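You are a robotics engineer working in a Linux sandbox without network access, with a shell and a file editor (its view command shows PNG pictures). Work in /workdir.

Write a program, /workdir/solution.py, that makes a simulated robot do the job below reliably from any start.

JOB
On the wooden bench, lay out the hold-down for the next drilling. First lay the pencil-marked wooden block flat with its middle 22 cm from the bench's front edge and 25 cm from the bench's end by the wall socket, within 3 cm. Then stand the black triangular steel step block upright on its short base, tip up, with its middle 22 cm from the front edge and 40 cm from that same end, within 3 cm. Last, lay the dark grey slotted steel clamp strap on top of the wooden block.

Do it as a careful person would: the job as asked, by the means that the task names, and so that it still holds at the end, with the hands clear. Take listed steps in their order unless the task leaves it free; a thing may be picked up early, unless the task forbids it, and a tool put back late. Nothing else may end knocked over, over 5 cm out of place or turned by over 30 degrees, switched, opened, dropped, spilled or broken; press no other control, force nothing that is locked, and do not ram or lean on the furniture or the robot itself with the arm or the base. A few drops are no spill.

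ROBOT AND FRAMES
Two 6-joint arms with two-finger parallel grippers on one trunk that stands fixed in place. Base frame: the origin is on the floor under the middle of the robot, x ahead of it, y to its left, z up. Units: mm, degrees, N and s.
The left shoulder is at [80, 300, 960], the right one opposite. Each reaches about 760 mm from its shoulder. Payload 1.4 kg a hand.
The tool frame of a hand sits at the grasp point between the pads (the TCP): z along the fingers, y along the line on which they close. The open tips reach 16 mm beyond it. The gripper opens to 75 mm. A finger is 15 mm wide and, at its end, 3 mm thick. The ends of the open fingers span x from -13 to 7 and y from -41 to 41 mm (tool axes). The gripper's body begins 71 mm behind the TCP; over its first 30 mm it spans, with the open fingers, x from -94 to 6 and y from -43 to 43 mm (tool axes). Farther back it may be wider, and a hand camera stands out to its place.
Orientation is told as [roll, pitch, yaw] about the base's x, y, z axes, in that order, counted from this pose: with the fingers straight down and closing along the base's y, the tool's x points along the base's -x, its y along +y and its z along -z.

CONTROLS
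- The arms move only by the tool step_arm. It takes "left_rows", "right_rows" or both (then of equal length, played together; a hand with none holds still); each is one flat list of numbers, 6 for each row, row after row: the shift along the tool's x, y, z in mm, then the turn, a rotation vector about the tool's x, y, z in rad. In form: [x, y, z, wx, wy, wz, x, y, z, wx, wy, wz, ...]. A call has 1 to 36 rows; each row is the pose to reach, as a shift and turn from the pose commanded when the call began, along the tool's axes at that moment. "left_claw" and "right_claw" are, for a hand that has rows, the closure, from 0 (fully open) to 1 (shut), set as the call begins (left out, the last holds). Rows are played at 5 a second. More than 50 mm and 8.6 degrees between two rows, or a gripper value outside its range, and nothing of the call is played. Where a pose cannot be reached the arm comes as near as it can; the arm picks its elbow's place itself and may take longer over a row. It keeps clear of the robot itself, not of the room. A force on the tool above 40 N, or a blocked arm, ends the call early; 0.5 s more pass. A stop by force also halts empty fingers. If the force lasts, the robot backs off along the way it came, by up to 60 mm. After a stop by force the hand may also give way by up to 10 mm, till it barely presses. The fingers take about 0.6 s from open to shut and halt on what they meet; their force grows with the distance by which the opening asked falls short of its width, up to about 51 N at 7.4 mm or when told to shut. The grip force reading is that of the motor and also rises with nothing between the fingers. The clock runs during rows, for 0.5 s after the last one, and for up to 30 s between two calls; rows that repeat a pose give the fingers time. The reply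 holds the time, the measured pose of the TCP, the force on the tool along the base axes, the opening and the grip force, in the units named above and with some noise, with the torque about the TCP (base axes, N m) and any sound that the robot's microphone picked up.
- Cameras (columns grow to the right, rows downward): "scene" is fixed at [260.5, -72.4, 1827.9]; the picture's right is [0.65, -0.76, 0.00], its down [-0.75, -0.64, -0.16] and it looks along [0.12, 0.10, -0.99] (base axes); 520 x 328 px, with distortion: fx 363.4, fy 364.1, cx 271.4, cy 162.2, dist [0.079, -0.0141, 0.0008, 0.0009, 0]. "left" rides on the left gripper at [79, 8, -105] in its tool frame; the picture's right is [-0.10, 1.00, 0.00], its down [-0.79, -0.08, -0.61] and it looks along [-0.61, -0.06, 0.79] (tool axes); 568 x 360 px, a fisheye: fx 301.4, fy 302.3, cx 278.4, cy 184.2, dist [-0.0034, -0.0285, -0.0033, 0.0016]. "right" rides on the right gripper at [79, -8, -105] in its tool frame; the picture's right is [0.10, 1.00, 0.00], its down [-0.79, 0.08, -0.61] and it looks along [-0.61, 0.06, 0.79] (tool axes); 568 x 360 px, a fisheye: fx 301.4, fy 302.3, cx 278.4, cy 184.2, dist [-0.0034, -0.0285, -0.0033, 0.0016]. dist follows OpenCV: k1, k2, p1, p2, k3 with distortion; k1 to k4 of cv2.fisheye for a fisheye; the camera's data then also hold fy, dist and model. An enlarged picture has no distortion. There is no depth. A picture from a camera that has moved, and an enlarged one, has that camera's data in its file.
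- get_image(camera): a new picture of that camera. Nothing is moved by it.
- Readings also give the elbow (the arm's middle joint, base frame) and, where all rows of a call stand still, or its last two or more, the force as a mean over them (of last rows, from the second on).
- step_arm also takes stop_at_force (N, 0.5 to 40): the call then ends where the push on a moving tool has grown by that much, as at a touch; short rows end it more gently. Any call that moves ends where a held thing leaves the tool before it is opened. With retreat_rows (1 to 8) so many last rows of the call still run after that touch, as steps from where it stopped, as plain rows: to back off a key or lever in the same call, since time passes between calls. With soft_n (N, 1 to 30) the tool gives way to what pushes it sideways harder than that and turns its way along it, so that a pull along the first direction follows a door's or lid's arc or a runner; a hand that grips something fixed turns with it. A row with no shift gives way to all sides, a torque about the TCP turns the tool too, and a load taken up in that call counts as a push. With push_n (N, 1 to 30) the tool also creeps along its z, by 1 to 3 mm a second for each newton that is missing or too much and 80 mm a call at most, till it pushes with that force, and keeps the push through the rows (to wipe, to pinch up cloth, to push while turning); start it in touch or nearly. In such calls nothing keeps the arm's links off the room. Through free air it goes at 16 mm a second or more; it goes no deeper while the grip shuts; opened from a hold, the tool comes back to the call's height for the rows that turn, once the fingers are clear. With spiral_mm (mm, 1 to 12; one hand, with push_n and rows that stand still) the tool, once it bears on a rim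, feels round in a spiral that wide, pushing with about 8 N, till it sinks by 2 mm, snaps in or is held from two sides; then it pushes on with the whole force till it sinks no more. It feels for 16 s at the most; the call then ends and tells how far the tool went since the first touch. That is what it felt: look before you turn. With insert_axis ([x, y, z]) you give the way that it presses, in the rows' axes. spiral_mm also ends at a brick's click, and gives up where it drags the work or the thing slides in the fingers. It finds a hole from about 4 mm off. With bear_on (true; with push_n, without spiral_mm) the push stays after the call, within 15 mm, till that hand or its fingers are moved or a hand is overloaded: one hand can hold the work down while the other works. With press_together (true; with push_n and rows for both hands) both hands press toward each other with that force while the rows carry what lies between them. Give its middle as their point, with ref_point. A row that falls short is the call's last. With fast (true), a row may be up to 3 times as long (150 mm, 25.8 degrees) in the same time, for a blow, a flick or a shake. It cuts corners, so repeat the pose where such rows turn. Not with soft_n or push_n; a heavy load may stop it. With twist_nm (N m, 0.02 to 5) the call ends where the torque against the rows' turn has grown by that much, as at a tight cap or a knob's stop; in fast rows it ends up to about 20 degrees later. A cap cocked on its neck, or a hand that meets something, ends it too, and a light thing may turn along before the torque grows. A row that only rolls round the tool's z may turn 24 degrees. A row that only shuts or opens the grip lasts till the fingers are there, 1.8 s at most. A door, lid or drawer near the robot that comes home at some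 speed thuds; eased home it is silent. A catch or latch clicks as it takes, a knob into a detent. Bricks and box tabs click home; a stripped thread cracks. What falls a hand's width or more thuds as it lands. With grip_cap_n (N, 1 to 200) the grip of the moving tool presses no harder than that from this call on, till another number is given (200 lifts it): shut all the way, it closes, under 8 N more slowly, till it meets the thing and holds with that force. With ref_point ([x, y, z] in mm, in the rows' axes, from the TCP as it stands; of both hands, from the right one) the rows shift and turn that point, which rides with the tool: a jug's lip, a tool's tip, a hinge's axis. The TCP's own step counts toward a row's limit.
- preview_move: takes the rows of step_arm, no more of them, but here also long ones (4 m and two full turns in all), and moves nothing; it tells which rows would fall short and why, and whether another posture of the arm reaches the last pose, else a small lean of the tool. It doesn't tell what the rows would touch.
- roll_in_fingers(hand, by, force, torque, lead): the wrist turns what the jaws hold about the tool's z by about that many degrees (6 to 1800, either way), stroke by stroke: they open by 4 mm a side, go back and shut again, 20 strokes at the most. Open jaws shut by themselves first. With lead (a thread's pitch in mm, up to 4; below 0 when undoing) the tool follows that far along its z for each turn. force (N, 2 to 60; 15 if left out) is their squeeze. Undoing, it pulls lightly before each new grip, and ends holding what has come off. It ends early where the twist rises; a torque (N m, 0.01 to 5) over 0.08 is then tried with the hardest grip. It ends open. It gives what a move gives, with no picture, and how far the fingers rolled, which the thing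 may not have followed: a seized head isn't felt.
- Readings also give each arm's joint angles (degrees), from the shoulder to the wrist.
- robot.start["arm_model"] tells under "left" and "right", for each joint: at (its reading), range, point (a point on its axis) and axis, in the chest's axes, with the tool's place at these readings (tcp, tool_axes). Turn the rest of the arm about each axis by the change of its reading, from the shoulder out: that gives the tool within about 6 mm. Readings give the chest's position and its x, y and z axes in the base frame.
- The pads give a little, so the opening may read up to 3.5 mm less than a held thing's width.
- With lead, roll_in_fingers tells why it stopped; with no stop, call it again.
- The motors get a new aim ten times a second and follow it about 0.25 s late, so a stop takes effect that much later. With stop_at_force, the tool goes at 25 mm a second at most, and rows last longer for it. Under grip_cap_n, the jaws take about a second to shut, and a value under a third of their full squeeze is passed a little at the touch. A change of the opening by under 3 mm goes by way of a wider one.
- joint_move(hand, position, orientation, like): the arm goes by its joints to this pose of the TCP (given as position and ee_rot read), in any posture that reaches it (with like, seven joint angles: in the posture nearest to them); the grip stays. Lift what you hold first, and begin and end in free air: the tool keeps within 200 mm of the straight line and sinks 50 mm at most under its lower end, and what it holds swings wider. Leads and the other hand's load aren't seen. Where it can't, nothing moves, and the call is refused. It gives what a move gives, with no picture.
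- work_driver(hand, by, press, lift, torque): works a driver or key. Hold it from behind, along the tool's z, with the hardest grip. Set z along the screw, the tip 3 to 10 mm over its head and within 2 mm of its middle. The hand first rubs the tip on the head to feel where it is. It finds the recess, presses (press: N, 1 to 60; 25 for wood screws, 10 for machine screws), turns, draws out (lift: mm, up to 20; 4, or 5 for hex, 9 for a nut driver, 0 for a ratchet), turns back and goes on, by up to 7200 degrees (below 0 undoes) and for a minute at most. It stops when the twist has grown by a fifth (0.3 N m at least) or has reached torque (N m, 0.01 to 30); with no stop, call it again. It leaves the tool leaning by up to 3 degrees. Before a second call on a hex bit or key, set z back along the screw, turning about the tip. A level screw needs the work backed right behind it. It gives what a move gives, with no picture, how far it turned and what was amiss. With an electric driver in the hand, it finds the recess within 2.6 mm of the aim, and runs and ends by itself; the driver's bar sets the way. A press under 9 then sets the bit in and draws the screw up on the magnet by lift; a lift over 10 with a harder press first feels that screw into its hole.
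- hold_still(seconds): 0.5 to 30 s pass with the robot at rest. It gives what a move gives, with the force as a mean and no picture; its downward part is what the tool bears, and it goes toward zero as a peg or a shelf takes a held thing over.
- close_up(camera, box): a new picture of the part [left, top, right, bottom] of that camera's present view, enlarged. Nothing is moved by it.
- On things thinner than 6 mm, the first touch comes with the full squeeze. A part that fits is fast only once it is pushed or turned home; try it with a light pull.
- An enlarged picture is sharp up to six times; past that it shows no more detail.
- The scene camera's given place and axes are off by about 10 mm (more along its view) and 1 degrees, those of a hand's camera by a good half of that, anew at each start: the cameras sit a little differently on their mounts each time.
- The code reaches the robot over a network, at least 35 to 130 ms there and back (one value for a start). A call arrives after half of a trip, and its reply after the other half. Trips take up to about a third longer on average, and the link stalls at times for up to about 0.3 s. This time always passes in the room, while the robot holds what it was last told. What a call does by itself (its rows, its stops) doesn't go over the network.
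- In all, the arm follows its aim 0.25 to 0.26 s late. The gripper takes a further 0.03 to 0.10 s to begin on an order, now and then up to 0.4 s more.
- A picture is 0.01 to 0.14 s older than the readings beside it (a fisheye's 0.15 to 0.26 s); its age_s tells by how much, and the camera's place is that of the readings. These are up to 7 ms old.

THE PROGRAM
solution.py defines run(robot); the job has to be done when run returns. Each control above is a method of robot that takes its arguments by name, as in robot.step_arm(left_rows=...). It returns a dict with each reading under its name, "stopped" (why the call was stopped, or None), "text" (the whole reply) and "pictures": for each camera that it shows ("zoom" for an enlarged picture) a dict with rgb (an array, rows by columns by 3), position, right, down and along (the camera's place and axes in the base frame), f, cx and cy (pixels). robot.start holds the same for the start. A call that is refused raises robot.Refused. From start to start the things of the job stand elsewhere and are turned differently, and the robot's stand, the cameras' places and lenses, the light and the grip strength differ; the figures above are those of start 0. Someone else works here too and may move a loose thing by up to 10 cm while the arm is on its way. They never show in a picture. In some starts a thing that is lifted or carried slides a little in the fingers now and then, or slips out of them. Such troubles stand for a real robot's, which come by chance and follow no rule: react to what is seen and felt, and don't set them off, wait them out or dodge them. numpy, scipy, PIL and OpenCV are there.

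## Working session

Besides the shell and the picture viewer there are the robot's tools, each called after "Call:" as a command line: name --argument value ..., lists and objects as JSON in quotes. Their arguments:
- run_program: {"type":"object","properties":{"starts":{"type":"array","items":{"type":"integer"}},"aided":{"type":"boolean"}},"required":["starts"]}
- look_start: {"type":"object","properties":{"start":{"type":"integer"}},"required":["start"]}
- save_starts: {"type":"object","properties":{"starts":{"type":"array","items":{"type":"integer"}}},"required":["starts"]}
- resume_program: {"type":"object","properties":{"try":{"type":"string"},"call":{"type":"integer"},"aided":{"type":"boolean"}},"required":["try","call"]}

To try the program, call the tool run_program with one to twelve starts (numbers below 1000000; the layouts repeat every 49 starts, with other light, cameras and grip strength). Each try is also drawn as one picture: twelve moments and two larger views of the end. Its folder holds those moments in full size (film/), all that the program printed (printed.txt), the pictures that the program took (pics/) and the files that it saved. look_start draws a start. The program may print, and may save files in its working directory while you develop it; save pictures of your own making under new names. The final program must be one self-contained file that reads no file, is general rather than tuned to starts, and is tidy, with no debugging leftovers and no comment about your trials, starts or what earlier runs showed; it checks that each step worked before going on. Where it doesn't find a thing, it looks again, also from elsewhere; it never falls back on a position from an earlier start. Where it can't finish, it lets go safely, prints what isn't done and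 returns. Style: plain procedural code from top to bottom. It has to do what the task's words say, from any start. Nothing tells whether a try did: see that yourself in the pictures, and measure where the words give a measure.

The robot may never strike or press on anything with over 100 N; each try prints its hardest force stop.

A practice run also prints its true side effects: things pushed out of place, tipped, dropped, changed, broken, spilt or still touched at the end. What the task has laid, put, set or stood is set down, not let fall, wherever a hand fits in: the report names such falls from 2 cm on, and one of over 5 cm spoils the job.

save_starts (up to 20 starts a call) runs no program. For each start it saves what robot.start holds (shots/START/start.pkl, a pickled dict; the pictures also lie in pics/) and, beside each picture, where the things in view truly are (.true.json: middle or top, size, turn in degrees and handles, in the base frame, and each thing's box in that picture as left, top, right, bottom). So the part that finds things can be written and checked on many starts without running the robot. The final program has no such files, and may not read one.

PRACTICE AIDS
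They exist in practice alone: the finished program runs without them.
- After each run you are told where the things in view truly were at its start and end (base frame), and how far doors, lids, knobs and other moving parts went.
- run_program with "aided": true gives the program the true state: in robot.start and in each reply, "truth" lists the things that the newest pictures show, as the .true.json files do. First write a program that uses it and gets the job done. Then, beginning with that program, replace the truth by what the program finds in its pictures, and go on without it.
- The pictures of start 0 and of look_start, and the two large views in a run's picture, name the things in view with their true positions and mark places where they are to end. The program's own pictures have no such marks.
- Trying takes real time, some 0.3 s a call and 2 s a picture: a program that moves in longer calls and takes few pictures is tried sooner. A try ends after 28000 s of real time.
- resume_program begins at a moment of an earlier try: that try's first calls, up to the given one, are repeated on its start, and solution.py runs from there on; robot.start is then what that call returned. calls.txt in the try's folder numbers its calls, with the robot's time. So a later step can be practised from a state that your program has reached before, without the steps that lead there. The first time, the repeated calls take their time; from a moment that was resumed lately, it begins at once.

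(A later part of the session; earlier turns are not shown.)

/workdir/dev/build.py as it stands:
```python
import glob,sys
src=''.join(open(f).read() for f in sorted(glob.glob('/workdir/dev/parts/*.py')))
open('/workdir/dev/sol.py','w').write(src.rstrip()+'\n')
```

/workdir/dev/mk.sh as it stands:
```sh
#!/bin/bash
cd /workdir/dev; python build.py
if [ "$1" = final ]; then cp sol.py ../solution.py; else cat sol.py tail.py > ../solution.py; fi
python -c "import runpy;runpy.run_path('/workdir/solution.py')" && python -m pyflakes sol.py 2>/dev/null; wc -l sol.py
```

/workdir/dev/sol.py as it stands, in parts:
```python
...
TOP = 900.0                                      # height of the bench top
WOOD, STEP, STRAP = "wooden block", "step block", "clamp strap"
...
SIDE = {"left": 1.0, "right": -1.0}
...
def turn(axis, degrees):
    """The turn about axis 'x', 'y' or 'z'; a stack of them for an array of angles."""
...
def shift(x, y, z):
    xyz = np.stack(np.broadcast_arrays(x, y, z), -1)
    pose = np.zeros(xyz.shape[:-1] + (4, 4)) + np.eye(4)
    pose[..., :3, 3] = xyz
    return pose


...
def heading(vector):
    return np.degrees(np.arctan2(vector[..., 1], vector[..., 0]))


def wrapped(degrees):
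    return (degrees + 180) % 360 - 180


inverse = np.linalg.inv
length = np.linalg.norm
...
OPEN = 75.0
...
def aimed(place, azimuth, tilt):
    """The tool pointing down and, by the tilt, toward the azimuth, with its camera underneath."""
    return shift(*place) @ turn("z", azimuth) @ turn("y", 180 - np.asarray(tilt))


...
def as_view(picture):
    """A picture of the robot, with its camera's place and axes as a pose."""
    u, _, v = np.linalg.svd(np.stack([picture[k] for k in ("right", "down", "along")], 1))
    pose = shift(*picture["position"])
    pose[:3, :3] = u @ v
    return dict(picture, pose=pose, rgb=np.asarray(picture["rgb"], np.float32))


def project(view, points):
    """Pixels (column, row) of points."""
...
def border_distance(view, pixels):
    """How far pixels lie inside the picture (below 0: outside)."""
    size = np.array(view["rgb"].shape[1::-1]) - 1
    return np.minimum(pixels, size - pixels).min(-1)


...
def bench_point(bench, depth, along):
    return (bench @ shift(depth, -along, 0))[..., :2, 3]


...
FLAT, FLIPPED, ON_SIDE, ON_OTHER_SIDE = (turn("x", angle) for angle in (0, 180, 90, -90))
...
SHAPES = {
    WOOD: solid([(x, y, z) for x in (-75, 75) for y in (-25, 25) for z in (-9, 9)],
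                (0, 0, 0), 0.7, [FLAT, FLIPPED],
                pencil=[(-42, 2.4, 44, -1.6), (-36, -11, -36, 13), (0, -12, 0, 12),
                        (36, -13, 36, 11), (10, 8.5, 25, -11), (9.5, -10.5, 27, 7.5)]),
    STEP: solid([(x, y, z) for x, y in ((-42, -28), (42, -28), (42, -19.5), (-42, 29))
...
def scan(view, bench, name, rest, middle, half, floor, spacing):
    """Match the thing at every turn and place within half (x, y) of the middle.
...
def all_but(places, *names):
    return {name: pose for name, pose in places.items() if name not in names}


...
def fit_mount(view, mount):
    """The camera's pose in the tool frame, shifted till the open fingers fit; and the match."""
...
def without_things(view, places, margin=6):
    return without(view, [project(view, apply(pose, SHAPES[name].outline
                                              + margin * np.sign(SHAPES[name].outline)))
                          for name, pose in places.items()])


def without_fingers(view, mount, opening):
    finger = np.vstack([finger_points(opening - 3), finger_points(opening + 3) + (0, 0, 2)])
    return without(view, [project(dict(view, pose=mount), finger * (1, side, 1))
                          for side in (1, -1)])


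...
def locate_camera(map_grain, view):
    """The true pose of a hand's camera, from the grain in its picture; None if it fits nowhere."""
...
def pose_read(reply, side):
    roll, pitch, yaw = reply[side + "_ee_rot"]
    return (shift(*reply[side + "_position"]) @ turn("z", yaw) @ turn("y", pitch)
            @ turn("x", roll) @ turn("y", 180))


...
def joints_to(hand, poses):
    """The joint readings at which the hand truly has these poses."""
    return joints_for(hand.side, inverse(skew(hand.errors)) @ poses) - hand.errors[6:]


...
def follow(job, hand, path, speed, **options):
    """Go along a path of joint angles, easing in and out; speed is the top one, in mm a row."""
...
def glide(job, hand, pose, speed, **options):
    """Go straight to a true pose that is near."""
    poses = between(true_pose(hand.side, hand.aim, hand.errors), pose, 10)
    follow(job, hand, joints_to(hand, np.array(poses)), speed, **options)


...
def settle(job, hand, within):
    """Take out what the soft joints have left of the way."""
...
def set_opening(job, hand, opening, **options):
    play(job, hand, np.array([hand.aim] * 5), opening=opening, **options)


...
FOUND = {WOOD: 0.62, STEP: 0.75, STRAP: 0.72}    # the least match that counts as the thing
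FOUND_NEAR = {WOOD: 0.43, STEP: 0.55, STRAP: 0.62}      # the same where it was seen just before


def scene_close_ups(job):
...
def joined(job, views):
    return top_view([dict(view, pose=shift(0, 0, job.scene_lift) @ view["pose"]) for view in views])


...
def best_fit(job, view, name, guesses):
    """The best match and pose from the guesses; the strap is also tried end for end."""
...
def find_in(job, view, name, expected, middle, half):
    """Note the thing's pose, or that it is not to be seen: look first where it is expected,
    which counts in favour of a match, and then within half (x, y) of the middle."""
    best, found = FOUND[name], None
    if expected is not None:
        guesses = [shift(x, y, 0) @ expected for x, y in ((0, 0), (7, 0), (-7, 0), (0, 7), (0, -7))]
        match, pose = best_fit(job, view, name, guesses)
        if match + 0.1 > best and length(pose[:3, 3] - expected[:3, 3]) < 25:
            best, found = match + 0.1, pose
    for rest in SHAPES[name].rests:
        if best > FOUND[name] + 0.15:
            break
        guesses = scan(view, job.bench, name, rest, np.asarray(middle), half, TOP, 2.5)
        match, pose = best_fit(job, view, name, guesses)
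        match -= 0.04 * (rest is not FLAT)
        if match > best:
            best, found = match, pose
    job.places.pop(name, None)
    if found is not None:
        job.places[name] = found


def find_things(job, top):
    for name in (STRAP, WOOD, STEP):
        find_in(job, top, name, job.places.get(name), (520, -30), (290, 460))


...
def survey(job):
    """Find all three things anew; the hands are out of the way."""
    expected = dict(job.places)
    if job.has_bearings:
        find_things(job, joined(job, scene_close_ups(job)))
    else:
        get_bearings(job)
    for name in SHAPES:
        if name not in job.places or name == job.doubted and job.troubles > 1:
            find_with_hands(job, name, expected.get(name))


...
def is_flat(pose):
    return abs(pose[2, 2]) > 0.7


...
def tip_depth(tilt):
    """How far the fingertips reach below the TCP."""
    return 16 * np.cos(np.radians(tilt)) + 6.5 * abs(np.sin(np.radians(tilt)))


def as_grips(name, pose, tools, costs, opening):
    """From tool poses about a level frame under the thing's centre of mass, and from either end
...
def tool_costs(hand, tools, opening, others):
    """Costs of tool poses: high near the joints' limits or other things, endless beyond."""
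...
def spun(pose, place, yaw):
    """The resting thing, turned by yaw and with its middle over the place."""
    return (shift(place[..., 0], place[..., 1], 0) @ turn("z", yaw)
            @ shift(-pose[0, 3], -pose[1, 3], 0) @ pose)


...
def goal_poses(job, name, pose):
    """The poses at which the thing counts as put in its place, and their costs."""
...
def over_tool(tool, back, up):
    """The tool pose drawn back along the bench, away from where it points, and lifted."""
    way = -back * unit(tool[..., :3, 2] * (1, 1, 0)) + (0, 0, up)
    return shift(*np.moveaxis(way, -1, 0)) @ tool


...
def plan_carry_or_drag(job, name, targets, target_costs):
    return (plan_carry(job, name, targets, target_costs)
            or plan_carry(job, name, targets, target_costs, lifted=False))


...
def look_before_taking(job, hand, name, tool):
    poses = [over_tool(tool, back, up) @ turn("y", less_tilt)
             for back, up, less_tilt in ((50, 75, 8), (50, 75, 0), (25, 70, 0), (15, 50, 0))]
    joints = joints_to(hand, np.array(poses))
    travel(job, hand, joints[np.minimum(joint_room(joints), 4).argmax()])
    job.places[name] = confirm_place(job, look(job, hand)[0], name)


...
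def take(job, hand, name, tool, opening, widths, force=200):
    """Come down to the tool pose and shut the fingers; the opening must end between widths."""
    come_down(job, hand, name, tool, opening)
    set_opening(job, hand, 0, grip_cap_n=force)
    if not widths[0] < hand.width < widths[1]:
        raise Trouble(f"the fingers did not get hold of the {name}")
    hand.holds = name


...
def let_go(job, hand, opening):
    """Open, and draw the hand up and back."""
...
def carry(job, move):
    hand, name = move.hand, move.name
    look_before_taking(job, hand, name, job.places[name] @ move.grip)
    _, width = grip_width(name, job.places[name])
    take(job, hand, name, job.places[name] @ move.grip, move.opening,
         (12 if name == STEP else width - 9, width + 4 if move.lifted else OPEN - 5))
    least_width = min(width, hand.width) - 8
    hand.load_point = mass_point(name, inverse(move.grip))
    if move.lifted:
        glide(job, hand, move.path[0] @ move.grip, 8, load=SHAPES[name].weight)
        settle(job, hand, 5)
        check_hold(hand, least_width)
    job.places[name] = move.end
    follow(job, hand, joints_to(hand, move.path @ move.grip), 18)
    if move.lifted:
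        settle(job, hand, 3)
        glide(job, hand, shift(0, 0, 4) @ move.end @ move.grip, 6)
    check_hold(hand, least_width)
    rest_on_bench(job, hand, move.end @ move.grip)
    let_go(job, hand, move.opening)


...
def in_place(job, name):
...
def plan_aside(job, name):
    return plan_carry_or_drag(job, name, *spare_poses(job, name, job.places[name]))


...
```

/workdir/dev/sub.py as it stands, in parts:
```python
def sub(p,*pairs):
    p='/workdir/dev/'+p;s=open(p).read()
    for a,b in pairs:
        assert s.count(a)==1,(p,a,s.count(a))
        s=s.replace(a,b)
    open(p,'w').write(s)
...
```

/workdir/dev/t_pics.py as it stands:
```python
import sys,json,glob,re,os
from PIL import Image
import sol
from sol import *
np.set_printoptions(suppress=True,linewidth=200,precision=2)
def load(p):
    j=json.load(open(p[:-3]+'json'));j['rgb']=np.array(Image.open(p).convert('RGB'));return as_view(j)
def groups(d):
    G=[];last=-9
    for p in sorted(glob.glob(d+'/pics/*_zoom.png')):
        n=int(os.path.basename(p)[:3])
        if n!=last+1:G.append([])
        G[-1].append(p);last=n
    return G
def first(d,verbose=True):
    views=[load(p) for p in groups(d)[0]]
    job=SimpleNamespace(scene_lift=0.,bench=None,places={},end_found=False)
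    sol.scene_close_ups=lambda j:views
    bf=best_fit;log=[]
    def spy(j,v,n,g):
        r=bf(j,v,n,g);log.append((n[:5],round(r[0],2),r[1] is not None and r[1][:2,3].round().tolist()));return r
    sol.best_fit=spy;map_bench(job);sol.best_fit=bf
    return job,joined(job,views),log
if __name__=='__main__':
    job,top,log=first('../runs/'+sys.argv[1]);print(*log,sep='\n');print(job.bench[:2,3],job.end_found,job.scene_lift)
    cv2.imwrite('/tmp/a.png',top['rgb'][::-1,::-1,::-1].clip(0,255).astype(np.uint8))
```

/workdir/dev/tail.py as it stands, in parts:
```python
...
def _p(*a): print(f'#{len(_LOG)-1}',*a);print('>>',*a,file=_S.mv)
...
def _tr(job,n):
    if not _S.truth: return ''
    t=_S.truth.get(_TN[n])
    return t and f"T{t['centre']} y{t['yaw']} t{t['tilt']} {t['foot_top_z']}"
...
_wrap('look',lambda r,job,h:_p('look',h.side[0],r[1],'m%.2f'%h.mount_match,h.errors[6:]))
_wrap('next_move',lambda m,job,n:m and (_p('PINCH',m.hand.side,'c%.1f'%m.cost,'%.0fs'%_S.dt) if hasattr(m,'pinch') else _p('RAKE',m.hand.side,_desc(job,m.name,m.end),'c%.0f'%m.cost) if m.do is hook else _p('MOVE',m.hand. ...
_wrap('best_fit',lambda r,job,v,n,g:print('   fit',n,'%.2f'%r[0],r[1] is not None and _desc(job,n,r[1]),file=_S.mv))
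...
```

```bash
cd /workdir/dev; echo "strap grip widths in logged runs:"; python - <<'E'
import glob,re,numpy as np
W=[]
for f in sorted(glob.glob('../runs/02[0-9]*/out.txt')+glob.glob('../runs/03*/out.txt')):
    last=None
    for l in open(f):
        if 'MOVE' in l or 'PINCH' in l: last=l
        m=re.search(r'took w ([\d.]+)',l)
        if m and last and 'strp' in last and 'drag' not in last: W.append(float(m.group(1)))
print(len(W),np.percentile(W,[0,2,10,50,90,100]))
E
cat > t_edge3.py <<'E'
from t_end import *
s=pickle.load(open('../shots/0/start.pkl','rb'))
M={h:inverse(pose_read(s,h))@as_view(s['pictures'][h])['pose'] for h in SIDE}
for tag in sys.argv[2:]:
    d='../runs/'+tag;job,top,_=first(d);G={int(os.path.basename(g[0])[:3]):g for g in groups(d)};cur=None;n=0
    for p in sorted(glob.glob(d+'/pics/*_[lr]*.png'))[2:]:
        k=int(os.path.basename(p)[:3]);h=p[:-4].split('_')[-1]
        if k<int(sys.argv[1]) or n>=9: continue
        g=max(x for x in G if x<k)
        if g!=cur: cur=g;find_things(job,joined(job,[load(q) for q in G[g]]))
        if STRAP not in job.places: continue
        v=load(p);P=job.places[STRAP]
        if length(v['pose'][:2,3]-P[:2,3])>200 or border_distance(v,project(v,P[:3,3]))<40: continue
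        m,mount=fit_mount(v,M[h])
        if m<0.6: continue
        v=without_fingers(v,mount,75);cam=locate_camera(job.grain,without_things(v,job.places))
        if cam is None: continue
        v=dict(v,pose=cam);n+=1
        r=[best_fit(job,v,STRAP,scan(v,job.bench,STRAP,rest,P[:2,3],(20,20),TOP,2.5))[0] for rest in SHAPES[STRAP].rests]
        print(tag[-3:],k,'scene says','flat' if is_flat(P) else 'side','near flat %.2f side %.2f'%(max(r[:2]),max(r[2:])),flush=True)
E
(OMP_NUM_THREADS=1 timeout 540 python t_edge3.py 170 035_start357 > /tmp/m0.txt 2>&1 & OMP_NUM_THREADS=1 timeout 540 python t_edge3.py 100 035_start355 035_start356 035_start366 035_start368 035_start371 035_start375 > /tmp/m1.txt 2>&1; wait); cat /tmp/m0.txt /tmp/m1.txt
```

```text
strap grip widths in logged runs:
75 [26.5  26.6  26.6  26.8  26.96 27.  ]
357 176 scene says flat near flat 1.00 side 0.46
357 204 scene says side near flat 0.53 side 1.00
357 218 scene says side near flat 0.64 side 0.95
357 221 scene says side near flat 0.59 side 0.91
357 224 scene says side near flat 0.89 side 0.94
357 229 scene says side near flat 0.59 side 1.00
357 243 scene says side near flat 0.65 side 0.95
357 248 scene says side near flat 0.54 side 1.00
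357 252 scene says side near flat 0.69 side 1.00
355 147 scene says flat near flat 0.92 side 0.73
355 173 scene says flat near flat 0.93 side 0.76
355 215 scene says flat near flat 0.98 side 0.60
356 182 scene says flat near flat 0.99 side 0.62
356 186 scene says flat near flat 1.00 side 0.72
366 149 scene says flat near flat 0.97 side 0.53
368 199 scene says flat near flat 1.00 side 0.55
368 228 scene says flat near flat 1.00 side 0.53
368 232 scene says flat near flat 1.00 side 0.88
368 273 scene says flat near flat 0.99 side 0.83
```

```bash
cd /workdir/dev; python - <<'E'
import glob,re,numpy as np
W=[]
for f in sorted(glob.glob('../runs/02[0-9]*/out.txt')+glob.glob('../runs/03*/out.txt')):
    last=None
    for l in open(f):
        if 'MOVE' in l or 'PINCH' in l: last=l
        m=re.search(r'took w ([\d.]+)',l)
        if m and last and 'wood' in last and 'drag' not in last: W.append(float(m.group(1)))
print('wood widths',len(W),np.percentile(W,[0,2,10,50,90,100]))
from sub import *
sub('parts/50_look.py',
('''# the same where it was seen just before
''','''# the same where it was seen just before
UNUSUAL = {WOOD: 0.04, STEP: 0.04, STRAP: 0.1}   # what counts against a way of resting but flat
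'''),
('match -= 0.04 * (rest is not FLAT)','match -= UNUSUAL[name] * (rest is not FLAT)'),
('''        if name not in job.places or name == job.doubted and job.troubles > 1:
            find_with_hands''','''        slipped_into_place = name == STRAP and job.troubles and in_place(job, name)
        if name not in job.places or name == job.doubted and job.troubles > 1 or slipped_into_place:
            find_with_hands'''))
sub('parts/70_job.py',
('''    take(job, hand, name, job.places[name] @ move.grip, move.opening,
         (12 if name == STEP else width - 9, width + 4 if move.lifted else OPEN - 5))
''','''    least, most = (width - 5, width + 4) if move.lifted else (width - 9, OPEN - 5)
    take(job, hand, name, job.places[name] @ move.grip, move.opening,
         (12 if name == STEP else least, most))
'''),
('''    if not widths[0] < hand.width < widths[1]:
''','''    if not widths[0] < hand.width < widths[1]:
        job.doubted = name
'''))
sub('tail.py',("lambda m,job,n:m and (_p('PINCH',m.hand.side,'c%.1f'%m.cost,'%.0fs'%_S.dt) if hasattr(m,'pinch')","lambda m,job,n:m and (_p(m.do.__name__,m.hand.side,'c%.1f'%m.cost,'%.0fs'%_S.dt) if m.do in(stand_up,lay_flat)"))
E
./mk.sh; awk 'length>100{print FILENAME": "FNR}' sol.py
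```

```text
wood widths 49 [49.1 49.1 49.2 49.3 49.4 49.6]
1678 sol.py
```

Call:
resume_program --try "035_start357" --call 164 --aided false

```text
start 357: the program ran to its end; ended at 470 s after 93 calls; force stops 0; side effects: none; picture: runs/036_start357/film.png
truly, at the start (base frame, mm): wooden block middle [500.0, 152.0, 909.0], turned 0.0 degrees; side bench top top [693.0, -450.0, 900.0], turned -90.0 degrees; steel step block middle [428.0, -37.0, 913.0], turned -176.0 degrees; steel clamp strap middle [628.0, -297.0, 910.0], turned -42.0 degrees; left side bench drawer middle [566.0, -121.0, 778.0], slid to 0.0 (shut 0.0, open 415.0); microfibre cloth middle [570.0, -508.0, 903.0], its own corners [[451.0, -642.0, 903.0], [694.0, -629.0, 904.0], [684.0, -383.0, 903.0], [440.0, -395.0, 904.0]], 100% lying open; spare cap screw middle [468.0, -690.0, 916.0], turned 0.0 degrees
truly, at the end (base frame, mm): wooden block middle [589.0, 48.0, 909.0], turned 6.0 degrees; side bench top top [693.0, -450.0, 900.0], turned -90.0 degrees; steel step block middle [587.0, -101.0, 942.0], turned 114.0 degrees; steel clamp strap middle [588.0, 47.0, 928.0], turned -79.0 degrees; spare cap screw middle [468.0, -690.0, 916.0], turned 0.0 degrees; microfibre cloth middle [570.0, -508.0, 903.0], its own corners [[451.0, -642.0, 903.0], [694.0, -629.0, 904.0], [684.0, -383.0, 903.0], [440.0, -395.0, 904.0]], 100% lying open
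truly, parts that move: left side bench drawer slides from 0 (shut) to 415 (open) mm: 0 at the start, 0 to 0 on the way, 0 at the end; pack two catch turns from 0 (shut) to 9 (open) degrees: -0 at the start, -0 to -0 on the way, -0 at the end; g clamp screw turns from 5000 (shut) to 0 (open) degrees: -0 at the start, -0 to -0 on the way, -0 at the end; g clamp pad slides from -25 (shut) to 42 (open) mm: -0 at the start, -0 to -0 on the way, -0 at the end
```

```bash
cd /workdir/runs/036_start357; cat out.txt | cut -c1-170; grep -A14 "lay_flat" mv.txt | tail -3 >/dev/null; awk '/lay_flat/{f=1} f&&/#/{print; n++} n>22{exit}' mv.txt | sed 's/dq \[[^]]*\]//' | cut -c1-150
```

```text
#21 look l True m0.93 [ 0.3  0.1  0.  -0.   0.4 -2.2]
#25 look r True m0.87 [-0.2  0.4  0.4  2.7 -0.4 -0.2]
#26 bench [372.3 289.7] -0.0 lift -24
#26 PLACES strp 208,566 z0 y37 r2 | wood 222,248 z0 y6 r0 | step 219,397 z0 y-67 r2
#26 lay_flat right c1.0 0s
#29 look r True m0.87 [-0.1  0.2  0.3  3.5 -0.2  0.2]
#29 pre 0.99 [-0.1  0.7  0. ]
#36 pre 1.00 [-0.  -0.1 -0.1]
#41 took w 19.7 [-0.5  0.1  0.5] 
#61 PLACES strp 191,546 z0 y38 r0 | wood 222,248 z0 y6 r0 | step 219,397 z0 y-67 r2
#61 MOVE right strp 214,249 z18 y11 r0 c2 t45  h38 0s
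#64 look r True m0.87 [ 0.   0.3  0.2  3.5 -0.3  0.5]
#64 pre 0.99 [-1.7 -1.3  0.2]
#68 pre 1.00 [-0.5  0.8 -0.3]
#71 took w 26.7 [-0.4 -0.3 -1.1] 
#76 over w 26.7 [3.  2.9 0.9] 
#77 down w 26.7 [1.1 2.4 9.8] 
#92 PLACES strp 220,250 z18 y11 r0 | wood 220,249 z0 y6 r0 | step 219,397 z0 y-67 r2
Done: the block, the step block and the strap are in their places.
   #27 367s r n30 [ 538.  -308.4 1010.2] off [2.3 0.3 5.4]  w 74.8 L0.0 F3 
   #30 372s r n5 [ 564.1 -286.9  971.7] off [ 0.6  0.2 -3.4]  w 49.8 L0.0 F11 
   #31 374s r n5 [ 573.  -279.1  953.3] off [-2.5 -0.9 -2. ]  w 49.8 L0.0 F8 
   #32 375s r n2 [ 579.  -278.5  957.1] off [ 3.3 -0.3  2.2]  w 49.8 L0.0 F6 
   #33 376s r n2 [ 571.  -277.9  951.4] off [-4.4  0.4 -4.1]  w 49.8 L0.0 F6 
   #34 377s r n2 [ 578.2 -278.   955.5] off [2.6 0.2 0.6]  w 49.8 L0.0 F3 
   #37 380s r n6 [ 578.8 -277.9  930. ] off [3.2 0.3 0. ]  w 49.8 L0.0 F6 
   #38 381s r n2 [ 572.6 -278.9  927. ] off [-2.9 -0.7 -3.4]  w 49.8 L0.0 F3 
   #39 382s r n2 [ 578.8 -278.   932.3] off [3.1 0.2 2.4]  w 49.8 L0.0 F2 
   #40 383s r n2 [ 575.6 -277.9  930.6] off [-0.   0.3  0.5]  w 49.8 L0.0 F2 
   #41 384s r n5 [ 575.1 -278.1  930.6] off [-0.5  0.1  0.5]  w 19.7 L0.0 F6 
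   #42 392s r n36 [ 560.1 -257.6  929.8] off [ 0.8 -1.6  3.4]  w 20.6 L0.0 F4 
   #43 393s r n2 [ 559.2 -257.2  929.4] off [-0.1 -1.2  3. ]  w 20.6 L0.0 F2 
   #44 394s r n2 [ 559.3 -256.9  929.3] off [ 0.  -0.9  2.9]  w 20.6 L0.0 F4 
   #45 395s r n2 [ 559.3 -256.9  929.1] off [ 0.  -0.9  2.7]  w 20.4 L0.0 F3 
   #46 397s r n5 [ 558.1 -254.2  926.3] off [-1.   1.9 -0.1]  w 28.3 L0.0 F4 
   #47 400s r n13 [ 534.1 -246.2  936.4] off [-0.6  2.5 -6.1]  w 28.3 L0.0 F5 
   #48 402s r n5 [ 534.1 -246.2  936.3] off [-0.6  2.5 -6.2]  w 28.3 L0.0 F4 
   #49 403s r n6 [ 522.9 -241.   960.1] off [-1.3  2.5 -6.4]  w 28.3 L0.0 F2 
   #50 405s r n6 [ 500.1 -235.5 1010.8] off [-0.5  0.7  4.6]  w 75.0 L0.0 F3 
   #52 414s r n36 [ 151.1 -473.8 1018.7] off [-0.7  2.1 -2.3]  w 75.0 L0.0 F3 
   #62 426s r n32 [ 512.3 -298.1  996.4] off [ 1.8 -0.2  2.7]  w 75.0 L0.0 F6 
   #65 431s r n5 [ 536.8 -278.2  965.2] off [ 0.5 -0.6  1.4]  w 56.9 L0.0 F2 
```

```bash
cd /workdir/dev; cat > tail_side.py <<'E'

# ---- practice set-up: stand the strap on its narrow side once, and force the closing near look
def _stand_on_side(job):
    pose=job.places[STRAP];others=all_but(job.places,STRAP);tilt=np.array([-20,0,15,30])
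    grips,costs,_=as_grips(STRAP,pose,aimed((0,0,9+tip_depth(tilt)),0,tilt),(tilt/30)**2,57)
    up,way=np.sign(pose[2,2]),np.array([[-1],[1]])
    hinges=shift(0,13.5*way,-10*up)
    rolled=hinges@turn('x',-up*way*np.linspace(0,68,6))@inverse(hinges)
    paths=shift(0,0,np.linspace(0,7,6))@pose@(rolled[:,None]@grips[:,None]).reshape(-1,6,4,4)
    paths=np.concatenate([paths,paths[:,-1:]@shift(0,0,-30)],1)
    c=np.stack([np.r_[costs,costs]+tool_costs(h,paths,57,others).max(1)+tool_costs(h,over_tool(paths[:,0],15,45),57,others) for h in job.hands.values()])
    if not np.isfinite(c.min()): return False
    s,i=np.unravel_index(c.argmin(),c.shape);hand=list(job.hands.values())[s];own=inverse(pose)@paths[i]
    look_before_taking(job,hand,STRAP,paths[i,0]);tools=job.places[STRAP]@own
    take(job,hand,STRAP,tools[0],57,(20,31))
    follow(job,hand,joints_to(hand,tools[:-1]),14);settle(job,hand,3)
    set_opening(job,hand,34);hand.holds=None
    glide(job,hand,tools[-1],4);let_go(job,hand,34);return True
_wo=work_on;_S.setup=0;_S.closing=False
def work_on(job,name):
    if name==STRAP and not is_flat(job.places.get(STRAP,np.eye(4))): _S.setup=9
    if name==STRAP and _S.setup<2 and STRAP in job.places:
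        _S.setup+=1;_p('SETUP')
        if _stand_on_side(job): _S.setup=9;return
        m=plan_aside(job,STRAP)
        if m: return m.do(job,m)
    _wo(job,name)
_sv=survey
def survey(job):
    if job.has_bearings and in_place(job,STRAP) and not _S.closing: _S.closing=True;job.troubles=1;_p('CLOSING LOOK')
    _sv(job)
    _p('strap truth',_tr(job,STRAP))
E
cat sol.py tail.py tail_side.py > ../solution.py; python -c "import runpy;runpy.run_path('/workdir/solution.py')"
```

```text
(no output)
```

Call:
run_program --starts '[0,11,23,25,32]' --aided true

```text
start 0: the program ran to its end; ended at 327 s after 167 calls; force stops 0; side effects: none; picture: runs/037_start0/film.png
truly, at the start (base frame, mm): wooden block middle [464.0, 173.0, 909.0], turned 0.0 degrees; side bench top top [693.0, -450.0, 900.0], turned -90.0 degrees; steel step block middle [428.0, -37.0, 913.0], turned -176.0 degrees; steel clamp strap middle [415.0, -151.0, 910.0], turned -118.0 degrees; left side bench drawer middle [566.0, -121.0, 778.0], slid to 0.0 (shut 0.0, open 415.0); microfibre cloth middle [570.0, -508.0, 903.0], its own corners [[451.0, -642.0, 903.0], [694.0, -629.0, 904.0], [684.0, -383.0, 903.0], [440.0, -395.0, 904.0]], 100% lying open; spare cap screw middle [468.0, -690.0, 916.0], turned 0.0 degrees
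truly, at the end (base frame, mm): wooden block middle [588.0, 49.0, 909.0], turned 6.0 degrees; side bench top top [693.0, -450.0, 900.0], turned -90.0 degrees; steel step block middle [589.0, -95.0, 942.0], turned 141.0 degrees; steel clamp strap middle [592.0, 45.0, 928.0], turned -84.0 degrees; spare cap screw middle [468.0, -690.0, 916.0], turned 0.0 degrees
truly, parts that move: left side bench drawer slides from 0 (shut) to 415 (open) mm: 0 at the start, 0 to 0 on the way, 0 at the end; pack two catch turns from 0 (shut) to 9 (open) degrees: -0 at the start, -0 to -0 on the way, -0 at the end; g clamp screw turns from 5000 (shut) to 0 (open) degrees: -0 at the start, -0 to -0 on the way, -0 at the end; g clamp pad slides from -25 (shut) to 42 (open) mm: -0 at the start, -0 to -0 on the way, -0 at the end

start 11: the program ran to its end; ended at 448 s after 245 calls; force stops 0; side effects: none; picture: runs/037_start11/film.png
truly, at the start (base frame, mm): wooden block middle [336.0, 146.0, 909.0], turned 45.0 degrees; side bench top top [950.0, -182.0, 900.0], turned -45.0 degrees; steel step block middle [471.0, -77.0, 913.0], turned -131.0 degrees; steel clamp strap middle [548.0, -114.0, 910.0], turned 117.0 degrees; battery charger cord middle [701.0, 428.0, 936.0]; left side bench drawer middle [628.0, -39.0, 778.0], slid to 0.0 (shut 0.0, open 415.0); pack two catch middle [695.0, 200.0, 973.0], turned to -0.0 degrees (shut 0.0, open 9.0); battery charger middle [720.0, 225.0, 929.0], turned -45.0 degrees; battery charger plug middle [699.0, 515.0, 1100.0], turned -45.0 degrees; drill battery middle [734.0, 239.0, 975.0], turned -45.0 degrees
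truly, at the end (base frame, mm): wooden block middle [524.0, 94.0, 909.0], turned 21.0 degrees; side bench top top [950.0, -182.0, 900.0], turned -45.0 degrees; steel step block middle [629.0, -11.0, 942.0], turned -101.0 degrees; steel clamp strap middle [524.0, 96.0, 928.0], turned 110.0 degrees
truly, parts that move: left side bench drawer slides from 0 (shut) to 415 (open) mm: 0 at the start, 0 to 0 on the way, 0 at the end; pack two catch turns from 0 (shut) to 9 (open) degrees: -0 at the start, -0 to -0 on the way, -0 at the end; g clamp screw turns from 5000 (shut) to 0 (open) degrees: -0 at the start, -0 to -0 on the way, -0 at the end; g clamp pad slides from -25 (shut) to 42 (open) mm: -0 at the start, -0 to -0 on the way, -0 at the end

start 23: the program ran to its end; ended at 365 s after 175 calls; force stops 0; side effects: none; picture: runs/037_start23/film.png
truly, at the start (base frame, mm): wooden block middle [479.0, 83.0, 909.0], turned 0.0 degrees; side bench top top [693.0, -450.0, 900.0], turned -90.0 degrees; steel step block middle [428.0, -37.0, 913.0], turned -176.0 degrees; steel clamp strap middle [442.0, -255.0, 910.0], turned -150.0 degrees; microfibre cloth middle [570.0, -508.0, 903.0], its own corners [[451.0, -642.0, 903.0], [694.0, -629.0, 904.0], [684.0, -383.0, 903.0], [440.0, -395.0, 904.0]], 100% lying open; left side bench drawer middle [566.0, -121.0, 778.0], slid to 0.0 (shut 0.0, open 415.0); spare cap screw middle [468.0, -690.0, 916.0], turned 0.0 degrees
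truly, at the end (base frame, mm): wooden block middle [589.0, 42.0, 909.0], turned 6.0 degrees; side bench top top [693.0, -450.0, 900.0], turned -90.0 degrees; steel step block middle [582.0, -93.0, 942.0], turned 89.0 degrees; steel clamp strap middle [584.0, 48.0, 928.0], turned -83.0 degrees; spare cap screw middle [468.0, -690.0, 916.0], turned 0.0 degrees; microfibre cloth middle [570.0, -508.0, 903.0], its own corners [[451.0, -642.0, 903.0], [694.0, -629.0, 904.0], [684.0, -383.0, 903.0], [440.0, -395.0, 904.0]], 100% lying open
truly, parts that move: left side bench drawer slides from 0 (shut) to 415 (open) mm: 0 at the start, 0 to 0 on the way, 0 at the end; pack two catch turns from 0 (shut) to 9 (open) degrees: -0 at the start, -0 to -0 on the way, -0 at the end; g clamp screw turns from 5000 (shut) to 0 (open) degrees: -0 at the start, -0 to -0 on the way, -0 at the end; g clamp pad slides from -25 (shut) to 42 (open) mm: -0 at the start, -0 to -0 on the way, -0 at the end

start 25: the program ran to its end; ended at 433 s after 230 calls; force stops 0; side effects: none; picture: runs/037_start25/film.png
truly, at the start (base frame, mm): wooden block middle [597.0, 193.0, 909.0], turned 0.0 degrees; side bench top top [793.0, -350.0, 900.0], turned -90.0 degrees; steel step block middle [528.0, 63.0, 913.0], turned -176.0 degrees; steel clamp strap middle [517.0, -198.0, 910.0], turned -51.0 degrees; microfibre cloth middle [670.0, -408.0, 903.0], its own corners [[551.0, -542.0, 903.0], [794.0, -529.0, 904.0], [784.0, -283.0, 903.0], [540.0, -295.0, 904.0]], 100% lying open; spare cap screw middle [568.0, -590.0, 916.0], turned 0.0 degrees; left side bench drawer middle [666.0, -21.0, 778.0], slid to 0.0 (shut 0.0, open 415.0)
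truly, at the end (base frame, mm): wooden block middle [686.0, 149.0, 909.0], turned 6.0 degrees; side bench top top [793.0, -350.0, 900.0], turned -90.0 degrees; steel step block middle [685.0, -5.0, 942.0], turned -118.0 degrees; steel clamp strap middle [681.0, 143.0, 928.0], turned -89.0 degrees
truly, parts that move: left side bench drawer slides from 0 (shut) to 415 (open) mm: 0 at the start, 0 to 0 on the way, 0 at the end; pack two catch turns from 0 (shut) to 9 (open) degrees: -0 at the start, -0 to -0 on the way, -0 at the end; g clamp screw turns from 5000 (shut) to 0 (open) degrees: -0 at the start, -0 to -0 on the way, -0 at the end; g clamp pad slides from -25 (shut) to 42 (open) mm: -0 at the start, -0 to -0 on the way, -0 at the end

start 32: the program ran to its end; ended at 402 s after 205 calls; force stops 0; side effects: none; picture: runs/037_start32/film.png
truly, at the start (base frame, mm): wooden block middle [523.0, 140.0, 909.0], turned 0.0 degrees; side bench top top [693.0, -450.0, 900.0], turned -90.0 degrees; steel step block middle [428.0, -37.0, 913.0], turned -176.0 degrees; steel clamp strap middle [392.0, -190.0, 910.0], turned 4.0 degrees; left side bench drawer middle [566.0, -121.0, 778.0], slid to 0.0 (shut 0.0, open 415.0); microfibre cloth middle [570.0, -508.0, 903.0], its own corners [[451.0, -642.0, 903.0], [694.0, -629.0, 904.0], [684.0, -383.0, 903.0], [440.0, -395.0, 904.0]], 100% lying open; spare cap screw middle [468.0, -690.0, 916.0], turned 0.0 degrees
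truly, at the end (base frame, mm): wooden block middle [588.0, 47.0, 909.0], turned 5.0 degrees; side bench top top [693.0, -450.0, 900.0], turned -90.0 degrees; steel step block middle [582.0, -97.0, 942.0], turned 117.0 degrees; steel clamp strap middle [584.0, 40.0, 928.0], turned 94.0 degrees; spare cap screw middle [468.0, -690.0, 916.0], turned 0.0 degrees
truly, parts that move: left side bench drawer slides from 0 (shut) to 415 (open) mm: 0 at the start, 0 to 0 on the way, 0 at the end; pack two catch turns from 0 (shut) to 9 (open) degrees: -0 at the start, -0 to -0 on the way, -0 at the end; g clamp screw turns from 5000 (shut) to 0 (open) degrees: -0 at the start, -0 to -0 on the way, -0 at the end; g clamp pad slides from -25 (shut) to 42 (open) mm: -0 at the start, -0 to -0 on the way, -0 at the end
```

```bash
cd /workdir/runs; for d in 037_*; do echo "== $d"; awk '/SETUP/{f=1} f' $d/out.txt | grep -E "SETUP|truth|lay_flat|MOVE|Trouble|CLOSING|Done|Not done|took|PLACES|Error" | sed 's/| *wood [^|]*//; s/| *step [^|]*//; s/wood [^|]*|//; s/step [^|]*|//' | cut -c1-110; done
```

```text
== 037_start0
#106 SETUP
#116 took w 26.6 [ 0.  -0.  -1.7] T[415.0, -151.0, 910.0] y-118.0 t0 [900.0, 920.0]
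#136 PLACES strp 40,456 z0 y-29 r0 
#136 strap truth T[409.0, -158.0, 910.0] y-117.0 t0 [900.0, 920.0]
#136 MOVE left strp 220,250 z18 y4 r0 c1 t45  h38 0s
#147 took w 26.8 [1.2 0.2 0.8] T[408.0, -159.0, 910.0] y-118.0 t0 [900.0, 920.0]
#157 CLOSING LOOK
#167 PLACES  strp 220,255 z18 y5 r0
#167 strap truth T[592.0, 45.0, 928.0] y-84.0 t0 [918.0, 938.0]
Done: the block, the step block and the strap are in their places.
== 037_start11
#138 SETUP
#147 took w 26.9 [ 0.2 -1.   0.3] T[547.0, -114.0, 910.0] y117.0 t0 [900.0, 920.0]
#164 PLACES strp 81,396 z0 y159 r0 
#164 strap truth T[527.0, -103.0, 910.0] y71.0 t0 [900.0, 920.0]
#164 SETUP
#173 took w 26.9 [-0.3 -1.  -1.1] T[527.0, -102.0, 910.0] y71.0 t0 [900.0, 920.0]
#190 PLACES strp 80,399 z0 y-156 r0 
#190 strap truth T[528.0, -108.0, 910.0] y116.0 t0 [900.0, 920.0]
#190 MOVE right strp 220,249 z18 y-162 r0 c1 t45  h38 0s
#199 took w 26.9 [-0.3  0.4  1.6] T[528.0, -108.0, 910.0] y116.0 t0 [900.0, 920.0]
Trouble: stopped in row 13 (right hand): the held thing left the tool; the commanded pose is now the measured 
#207 CLOSING LOOK
#213 PLACES strp 91,343 z0 y-169 r0 
#213 strap truth T[496.0, -60.0, 910.0] y103.0 t0 [900.0, 920.0]
#213 MOVE right strp 220,249 z18 y-162 r0 c1 t45  h38 0s
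#223 took w 26.5 [ 0.6 -2.  -0.8] T[496.0, -60.0, 910.0] y103.0 t0 [900.0, 920.0]
#245 PLACES strp 221,252 z18 y-162 r0 
#245 strap truth T[524.0, 96.0, 928.0] y110.0 t0 [918.0, 938.0]
Done: the block, the step block and the strap are in their places.
== 037_start23
#115 SETUP
#124 took w 26.7 [-0.4  0.9  0.3] T[443.0, -254.0, 910.0] y-149.0 t0 [900.0, 920.0]
#142 PLACES strp 64,558 z0 y-62 r0 
#142 strap truth T[434.0, -258.0, 910.0] y-151.0 t0 [900.0, 920.0]
#142 MOVE right strp 212,255 z18 y5 r0 c1 t45  h38 0s
#151 took w 26.7 [-0.1 -0.7  1.1] T[434.0, -258.0, 910.0] y-151.0 t0 [900.0, 920.0]
#164 CLOSING LOOK
#175 PLACES  strp 216,248 z18 y6 r0
#175 strap truth T[584.0, 48.0, 928.0] y-83.0 t0 [918.0, 938.0]
Done: the block, the step block and the strap are in their places.
== 037_start25
#125 SETUP
Trouble: the clamp strap is no longer where it was
#138 PLACES strp 116,607 z0 y45 r0 
#138 strap truth T[579.0, -207.0, 910.0] y-44.0 t0 [900.0, 920.0]
#138 SETUP
#148 took w 26.9 [ 1.4 -1.3 -0.9] T[578.0, -206.0, 910.0] y-44.0 t0 [900.0, 920.0]
#169 PLACES strp 122,601 z0 y-15 r0 
#169 strap truth T[585.0, -201.0, 910.0] y-104.0 t0 [900.0, 920.0]
#169 MOVE right strp 80,520 z0 y-45 r0 c11 t45  h20 1s
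#179 took w 26.9 [-0.9 -3.2 -0.6] T[585.0, -203.0, 910.0] y-104.0 t0 [900.0, 920.0]
#197 PLACES strp 81,524 z0 y-46 r0 
#197 strap truth T[544.0, -125.0, 910.0] y-134.0 t0 [900.0, 920.0]
#197 MOVE left strp 215,252 z18 y-0 r0 c3 t45  h38 0s
#208 took w 26.9 [ 1.6 -1.2 -0.6] T[544.0, -125.0, 910.0] y-134.0 t0 [900.0, 920.0]
#218 CLOSING LOOK
#230 PLACES  strp 213,257 z18 y-2 r0
#230 strap truth T[681.0, 143.0, 928.0] y-89.0 t0 [918.0, 938.0]
Done: the block, the step block and the strap are in their places.
== 037_start32
#140 SETUP
#150 took w 26.6 [ 0.9  0.2 -0. ] T[392.0, -190.0, 910.0] y4.0 t0 [900.0, 920.0]
#172 PLACES strp 18,495 z0 y93 r0 
#172 strap truth T[385.0, -193.0, 910.0] y3.0 t0 [900.0, 920.0]
#172 MOVE left strp 221,253 z18 y-176 r0 c1 t45  h38 0s
#183 took w 26.9 [ 0.1  0.4 -0.3] T[385.0, -193.0, 910.0] y4.0 t0 [900.0, 920.0]
#194 CLOSING LOOK
#205 PLACES  strp 217,260 z18 y-176 r0
#205 strap truth T[584.0, 40.0, 928.0] y94.0 t0 [918.0, 938.0]
Done: the block, the step block and the strap are in their places.
```

```bash
cd /workdir/dev; cat > tail_side.py <<'E'

# ---- practice set-up: carry the strap, still on its side, somewhere else first
_wo=work_on;_S.setup=list(_TARGETS)
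def work_on(job,name):
    if not _S.setup: return _wo(job,name)
    t=_S.setup.pop(0);pose=job.places[STRAP];_p('SETUP',t)
    if t=='wood': poses,costs=goal_poses(job,STRAP,pose)
    else:
        yaw=np.arange(0,360,5.);poses=spun(pose,np.tile(bench_point(job.bench,*t[:2]),(len(yaw),1)),yaw)
        costs=(wrapped(2*(heading(poses[:,:3,0])-t[2]))/20)**2
    m=plan_carry_or_drag(job,STRAP,poses,costs);m.do(job,m)
_sv=survey
def survey(job):
    _sv(job);_p('strap truth',_tr(job,STRAP))
E
(cat sol.py tail.py; echo "_TARGETS=[(120,520,10),'wood']"; cat tail_side.py) > ../solution.py; python -c "import runpy;runpy.run_path('/workdir/solution.py')"
```

```text
(no output)
```

Call:
resume_program --try "035_start357" --call 164 --aided true

```text
start 357: the program ran to its end; ended at 657 s after 201 calls; force stops 0; side effects: none; picture: runs/038_start357/film.png
truly, at the start (base frame, mm): wooden block middle [500.0, 152.0, 909.0], turned 0.0 degrees; side bench top top [693.0, -450.0, 900.0], turned -90.0 degrees; steel step block middle [428.0, -37.0, 913.0], turned -176.0 degrees; steel clamp strap middle [628.0, -297.0, 910.0], turned -42.0 degrees; left side bench drawer middle [566.0, -121.0, 778.0], slid to 0.0 (shut 0.0, open 415.0); microfibre cloth middle [570.0, -508.0, 903.0], its own corners [[451.0, -642.0, 903.0], [694.0, -629.0, 904.0], [684.0, -383.0, 903.0], [440.0, -395.0, 904.0]], 100% lying open; spare cap screw middle [468.0, -690.0, 916.0], turned 0.0 degrees
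truly, at the end (base frame, mm): wooden block middle [590.0, 50.0, 909.0], turned 6.0 degrees; side bench top top [693.0, -450.0, 900.0], turned -90.0 degrees; steel step block middle [587.0, -101.0, 942.0], turned 114.0 degrees; steel clamp strap middle [595.0, 48.0, 928.0], turned -85.0 degrees; spare cap screw middle [468.0, -690.0, 916.0], turned 0.0 degrees; microfibre cloth middle [570.0, -508.0, 903.0], its own corners [[451.0, -642.0, 903.0], [694.0, -629.0, 904.0], [684.0, -383.0, 903.0], [440.0, -395.0, 904.0]], 100% lying open
truly, parts that move: left side bench drawer slides from 0 (shut) to 415 (open) mm: 0 at the start, 0 to 0 on the way, 0 at the end; pack two catch turns from 0 (shut) to 9 (open) degrees: -0 at the start, -0 to -0 on the way, -0 at the end; g clamp screw turns from 5000 (shut) to 0 (open) degrees: -0 at the start, -0 to -0 on the way, -0 at the end; g clamp pad slides from -25 (shut) to 42 (open) mm: -0 at the start, -0 to -0 on the way, -0 at the end
```

```bash
cd /workdir/dev; (cat sol.py tail.py; echo "_TARGETS=[(120,520,60),(35,330,90)]"; cat tail_side.py) > ../solution.py
```

```text
(no output)
```

Call:
resume_program --try "035_start357" --call 164 --aided true

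```text
start 357: the program ran to its end; ended at 415 s after 57 calls; force stops 0; side effects: none; picture: runs/039_start357/film.png
truly, at the start (base frame, mm): wooden block middle [500.0, 152.0, 909.0], turned 0.0 degrees; side bench top top [693.0, -450.0, 900.0], turned -90.0 degrees; steel step block middle [428.0, -37.0, 913.0], turned -176.0 degrees; steel clamp strap middle [628.0, -297.0, 910.0], turned -42.0 degrees; left side bench drawer middle [566.0, -121.0, 778.0], slid to 0.0 (shut 0.0, open 415.0); microfibre cloth middle [570.0, -508.0, 903.0], its own corners [[451.0, -642.0, 903.0], [694.0, -629.0, 904.0], [684.0, -383.0, 903.0], [440.0, -395.0, 904.0]], 100% lying open; spare cap screw middle [468.0, -690.0, 916.0], turned 0.0 degrees
truly, at the end (base frame, mm): wooden block middle [590.0, 48.0, 909.0], turned 6.0 degrees; side bench top top [693.0, -450.0, 900.0], turned -90.0 degrees; steel step block middle [587.0, -101.0, 942.0], turned 114.0 degrees; steel clamp strap middle [491.0, -225.0, 913.0], turned -94.0 degrees; spare cap screw middle [468.0, -690.0, 916.0], turned 0.0 degrees; microfibre cloth middle [570.0, -508.0, 903.0], its own corners [[451.0, -642.0, 903.0], [694.0, -629.0, 904.0], [684.0, -383.0, 903.0], [440.0, -395.0, 904.0]], 100% lying open
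truly, parts that move: left side bench drawer slides from 0 (shut) to 415 (open) mm: 0 at the start, 0 to 0 on the way, 0 at the end; pack two catch turns from 0 (shut) to 9 (open) degrees: -0 at the start, -0 to -0 on the way, -0 at the end; g clamp screw turns from 5000 (shut) to 0 (open) degrees: -0 at the start, -0 to -0 on the way, -0 at the end; g clamp pad slides from -25 (shut) to 42 (open) mm: -0 at the start, -0 to -0 on the way, -0 at the end
```

```bash
cd /workdir/dev; ./mk.sh final; cd /workdir/runs; for d in 038_* 039_*; do echo "== $d"; grep -E "SETUP|truth|lay_flat|MOVE|Trouble|Done|Not done|took|PLACES|Error" $d/out.txt | sed 's/| *wood [^|]*//; s/| *step [^|]*//; s/wood [^|]*|//; s/step [^|]*|//' | cut -c1-110; done
```

```text
1678 sol.py
== 038_start357
#26 PLACES strp 208,566 z0 y37 r2 
#26 strap truth T[576.0, -270.0, 913.0] y30.0 t90 [900.0, 927.0]
#26 SETUP (120, 520, 10)
#40 took w 19.7 [ 0.1 -0.4 -1.4] T[576.0, -270.0, 914.0] y126.0 t90 [900.0, 927.0]
Trouble: stopped in row 2 (right hand): the held thing left the tool; the commanded pose is now the measured o
#56 PLACES strp 214,565 z0 y36 r2 
#56 strap truth T[581.0, -269.0, 913.0] y-120.0 t90 [900.0, 927.0]
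#56 SETUP wood
#66 took w 19.7 [-0.4 -0.  -1.4] T[582.0, -270.0, 914.0] y125.0 t90 [900.0, 927.0]
#90 PLACES strp 215,251 z18 y12 r2 
#90 strap truth T[585.0, 47.0, 932.0] y67.0 t90 [918.0, 945.0]
#90 MOVE left strp 120,160 z0 y-3 r2 c2 t45  h38 1s
#99 took w 19.7 [ 0.6 -0.1 -1.1] T[586.0, 44.0, 932.0] y94.0 t90 [918.0, 946.0]
#117 PLACES strp 122,163 z0 y-5 r2 
#117 strap truth T[490.0, 134.0, 913.0] y-161.0 t90 [900.0, 927.0]
#117 lay_flat left c0.2 0s
#126 took w 19.7 [-0.   0.1 -2.2] T[490.0, 132.0, 914.0] y86.0 t90 [900.0, 927.0]
#143 PLACES strp 123,159 z0 y-5 r2 
#143 strap truth T[491.0, 137.0, 913.0] y-159.0 t90 [900.0, 927.0]
#143 lay_flat left c0.2 0s
#152 took w 19.7 [ 0.5  1.5 -1.7] T[491.0, 137.0, 914.0] y-94.0 t90 [900.0, 927.0]
#169 PLACES strp 124,139 z0 y-2 r0 
#169 strap truth T[493.0, 157.0, 910.0] y-92.0 t0 [900.0, 920.0]
#169 MOVE left strp 222,247 z18 y6 r0 c0 t40  h38 0s
#179 took w 26.7 [-0.   0.3 -1.4] T[493.0, 156.0, 910.0] y-92.0 t0 [900.0, 920.0]
#200 PLACES strp 227,250 z18 y6 r0 
#200 strap truth T[595.0, 48.0, 928.0] y-85.0 t0 [918.0, 938.0]
Done: the block, the step block and the strap are in their places.
== 039_start357
#26 PLACES strp 208,566 z0 y37 r2 
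#26 strap truth T[576.0, -270.0, 913.0] y30.0 t90 [900.0, 927.0]
#26 SETUP (120, 520, 60)
#36 took w 19.7 [-0.4  0.4 -1.1] T[576.0, -270.0, 914.0] y-47.0 t90 [900.0, 927.0]
#56 PLACES strp 123,521 z0 y62 r2 
#56 strap truth T[491.0, -225.0, 913.0] y-94.0 t90 [900.0, 927.0]
#56 SETUP (35, 330, 90)
AttributeError: 'NoneType' object has no attribute 'do'
```

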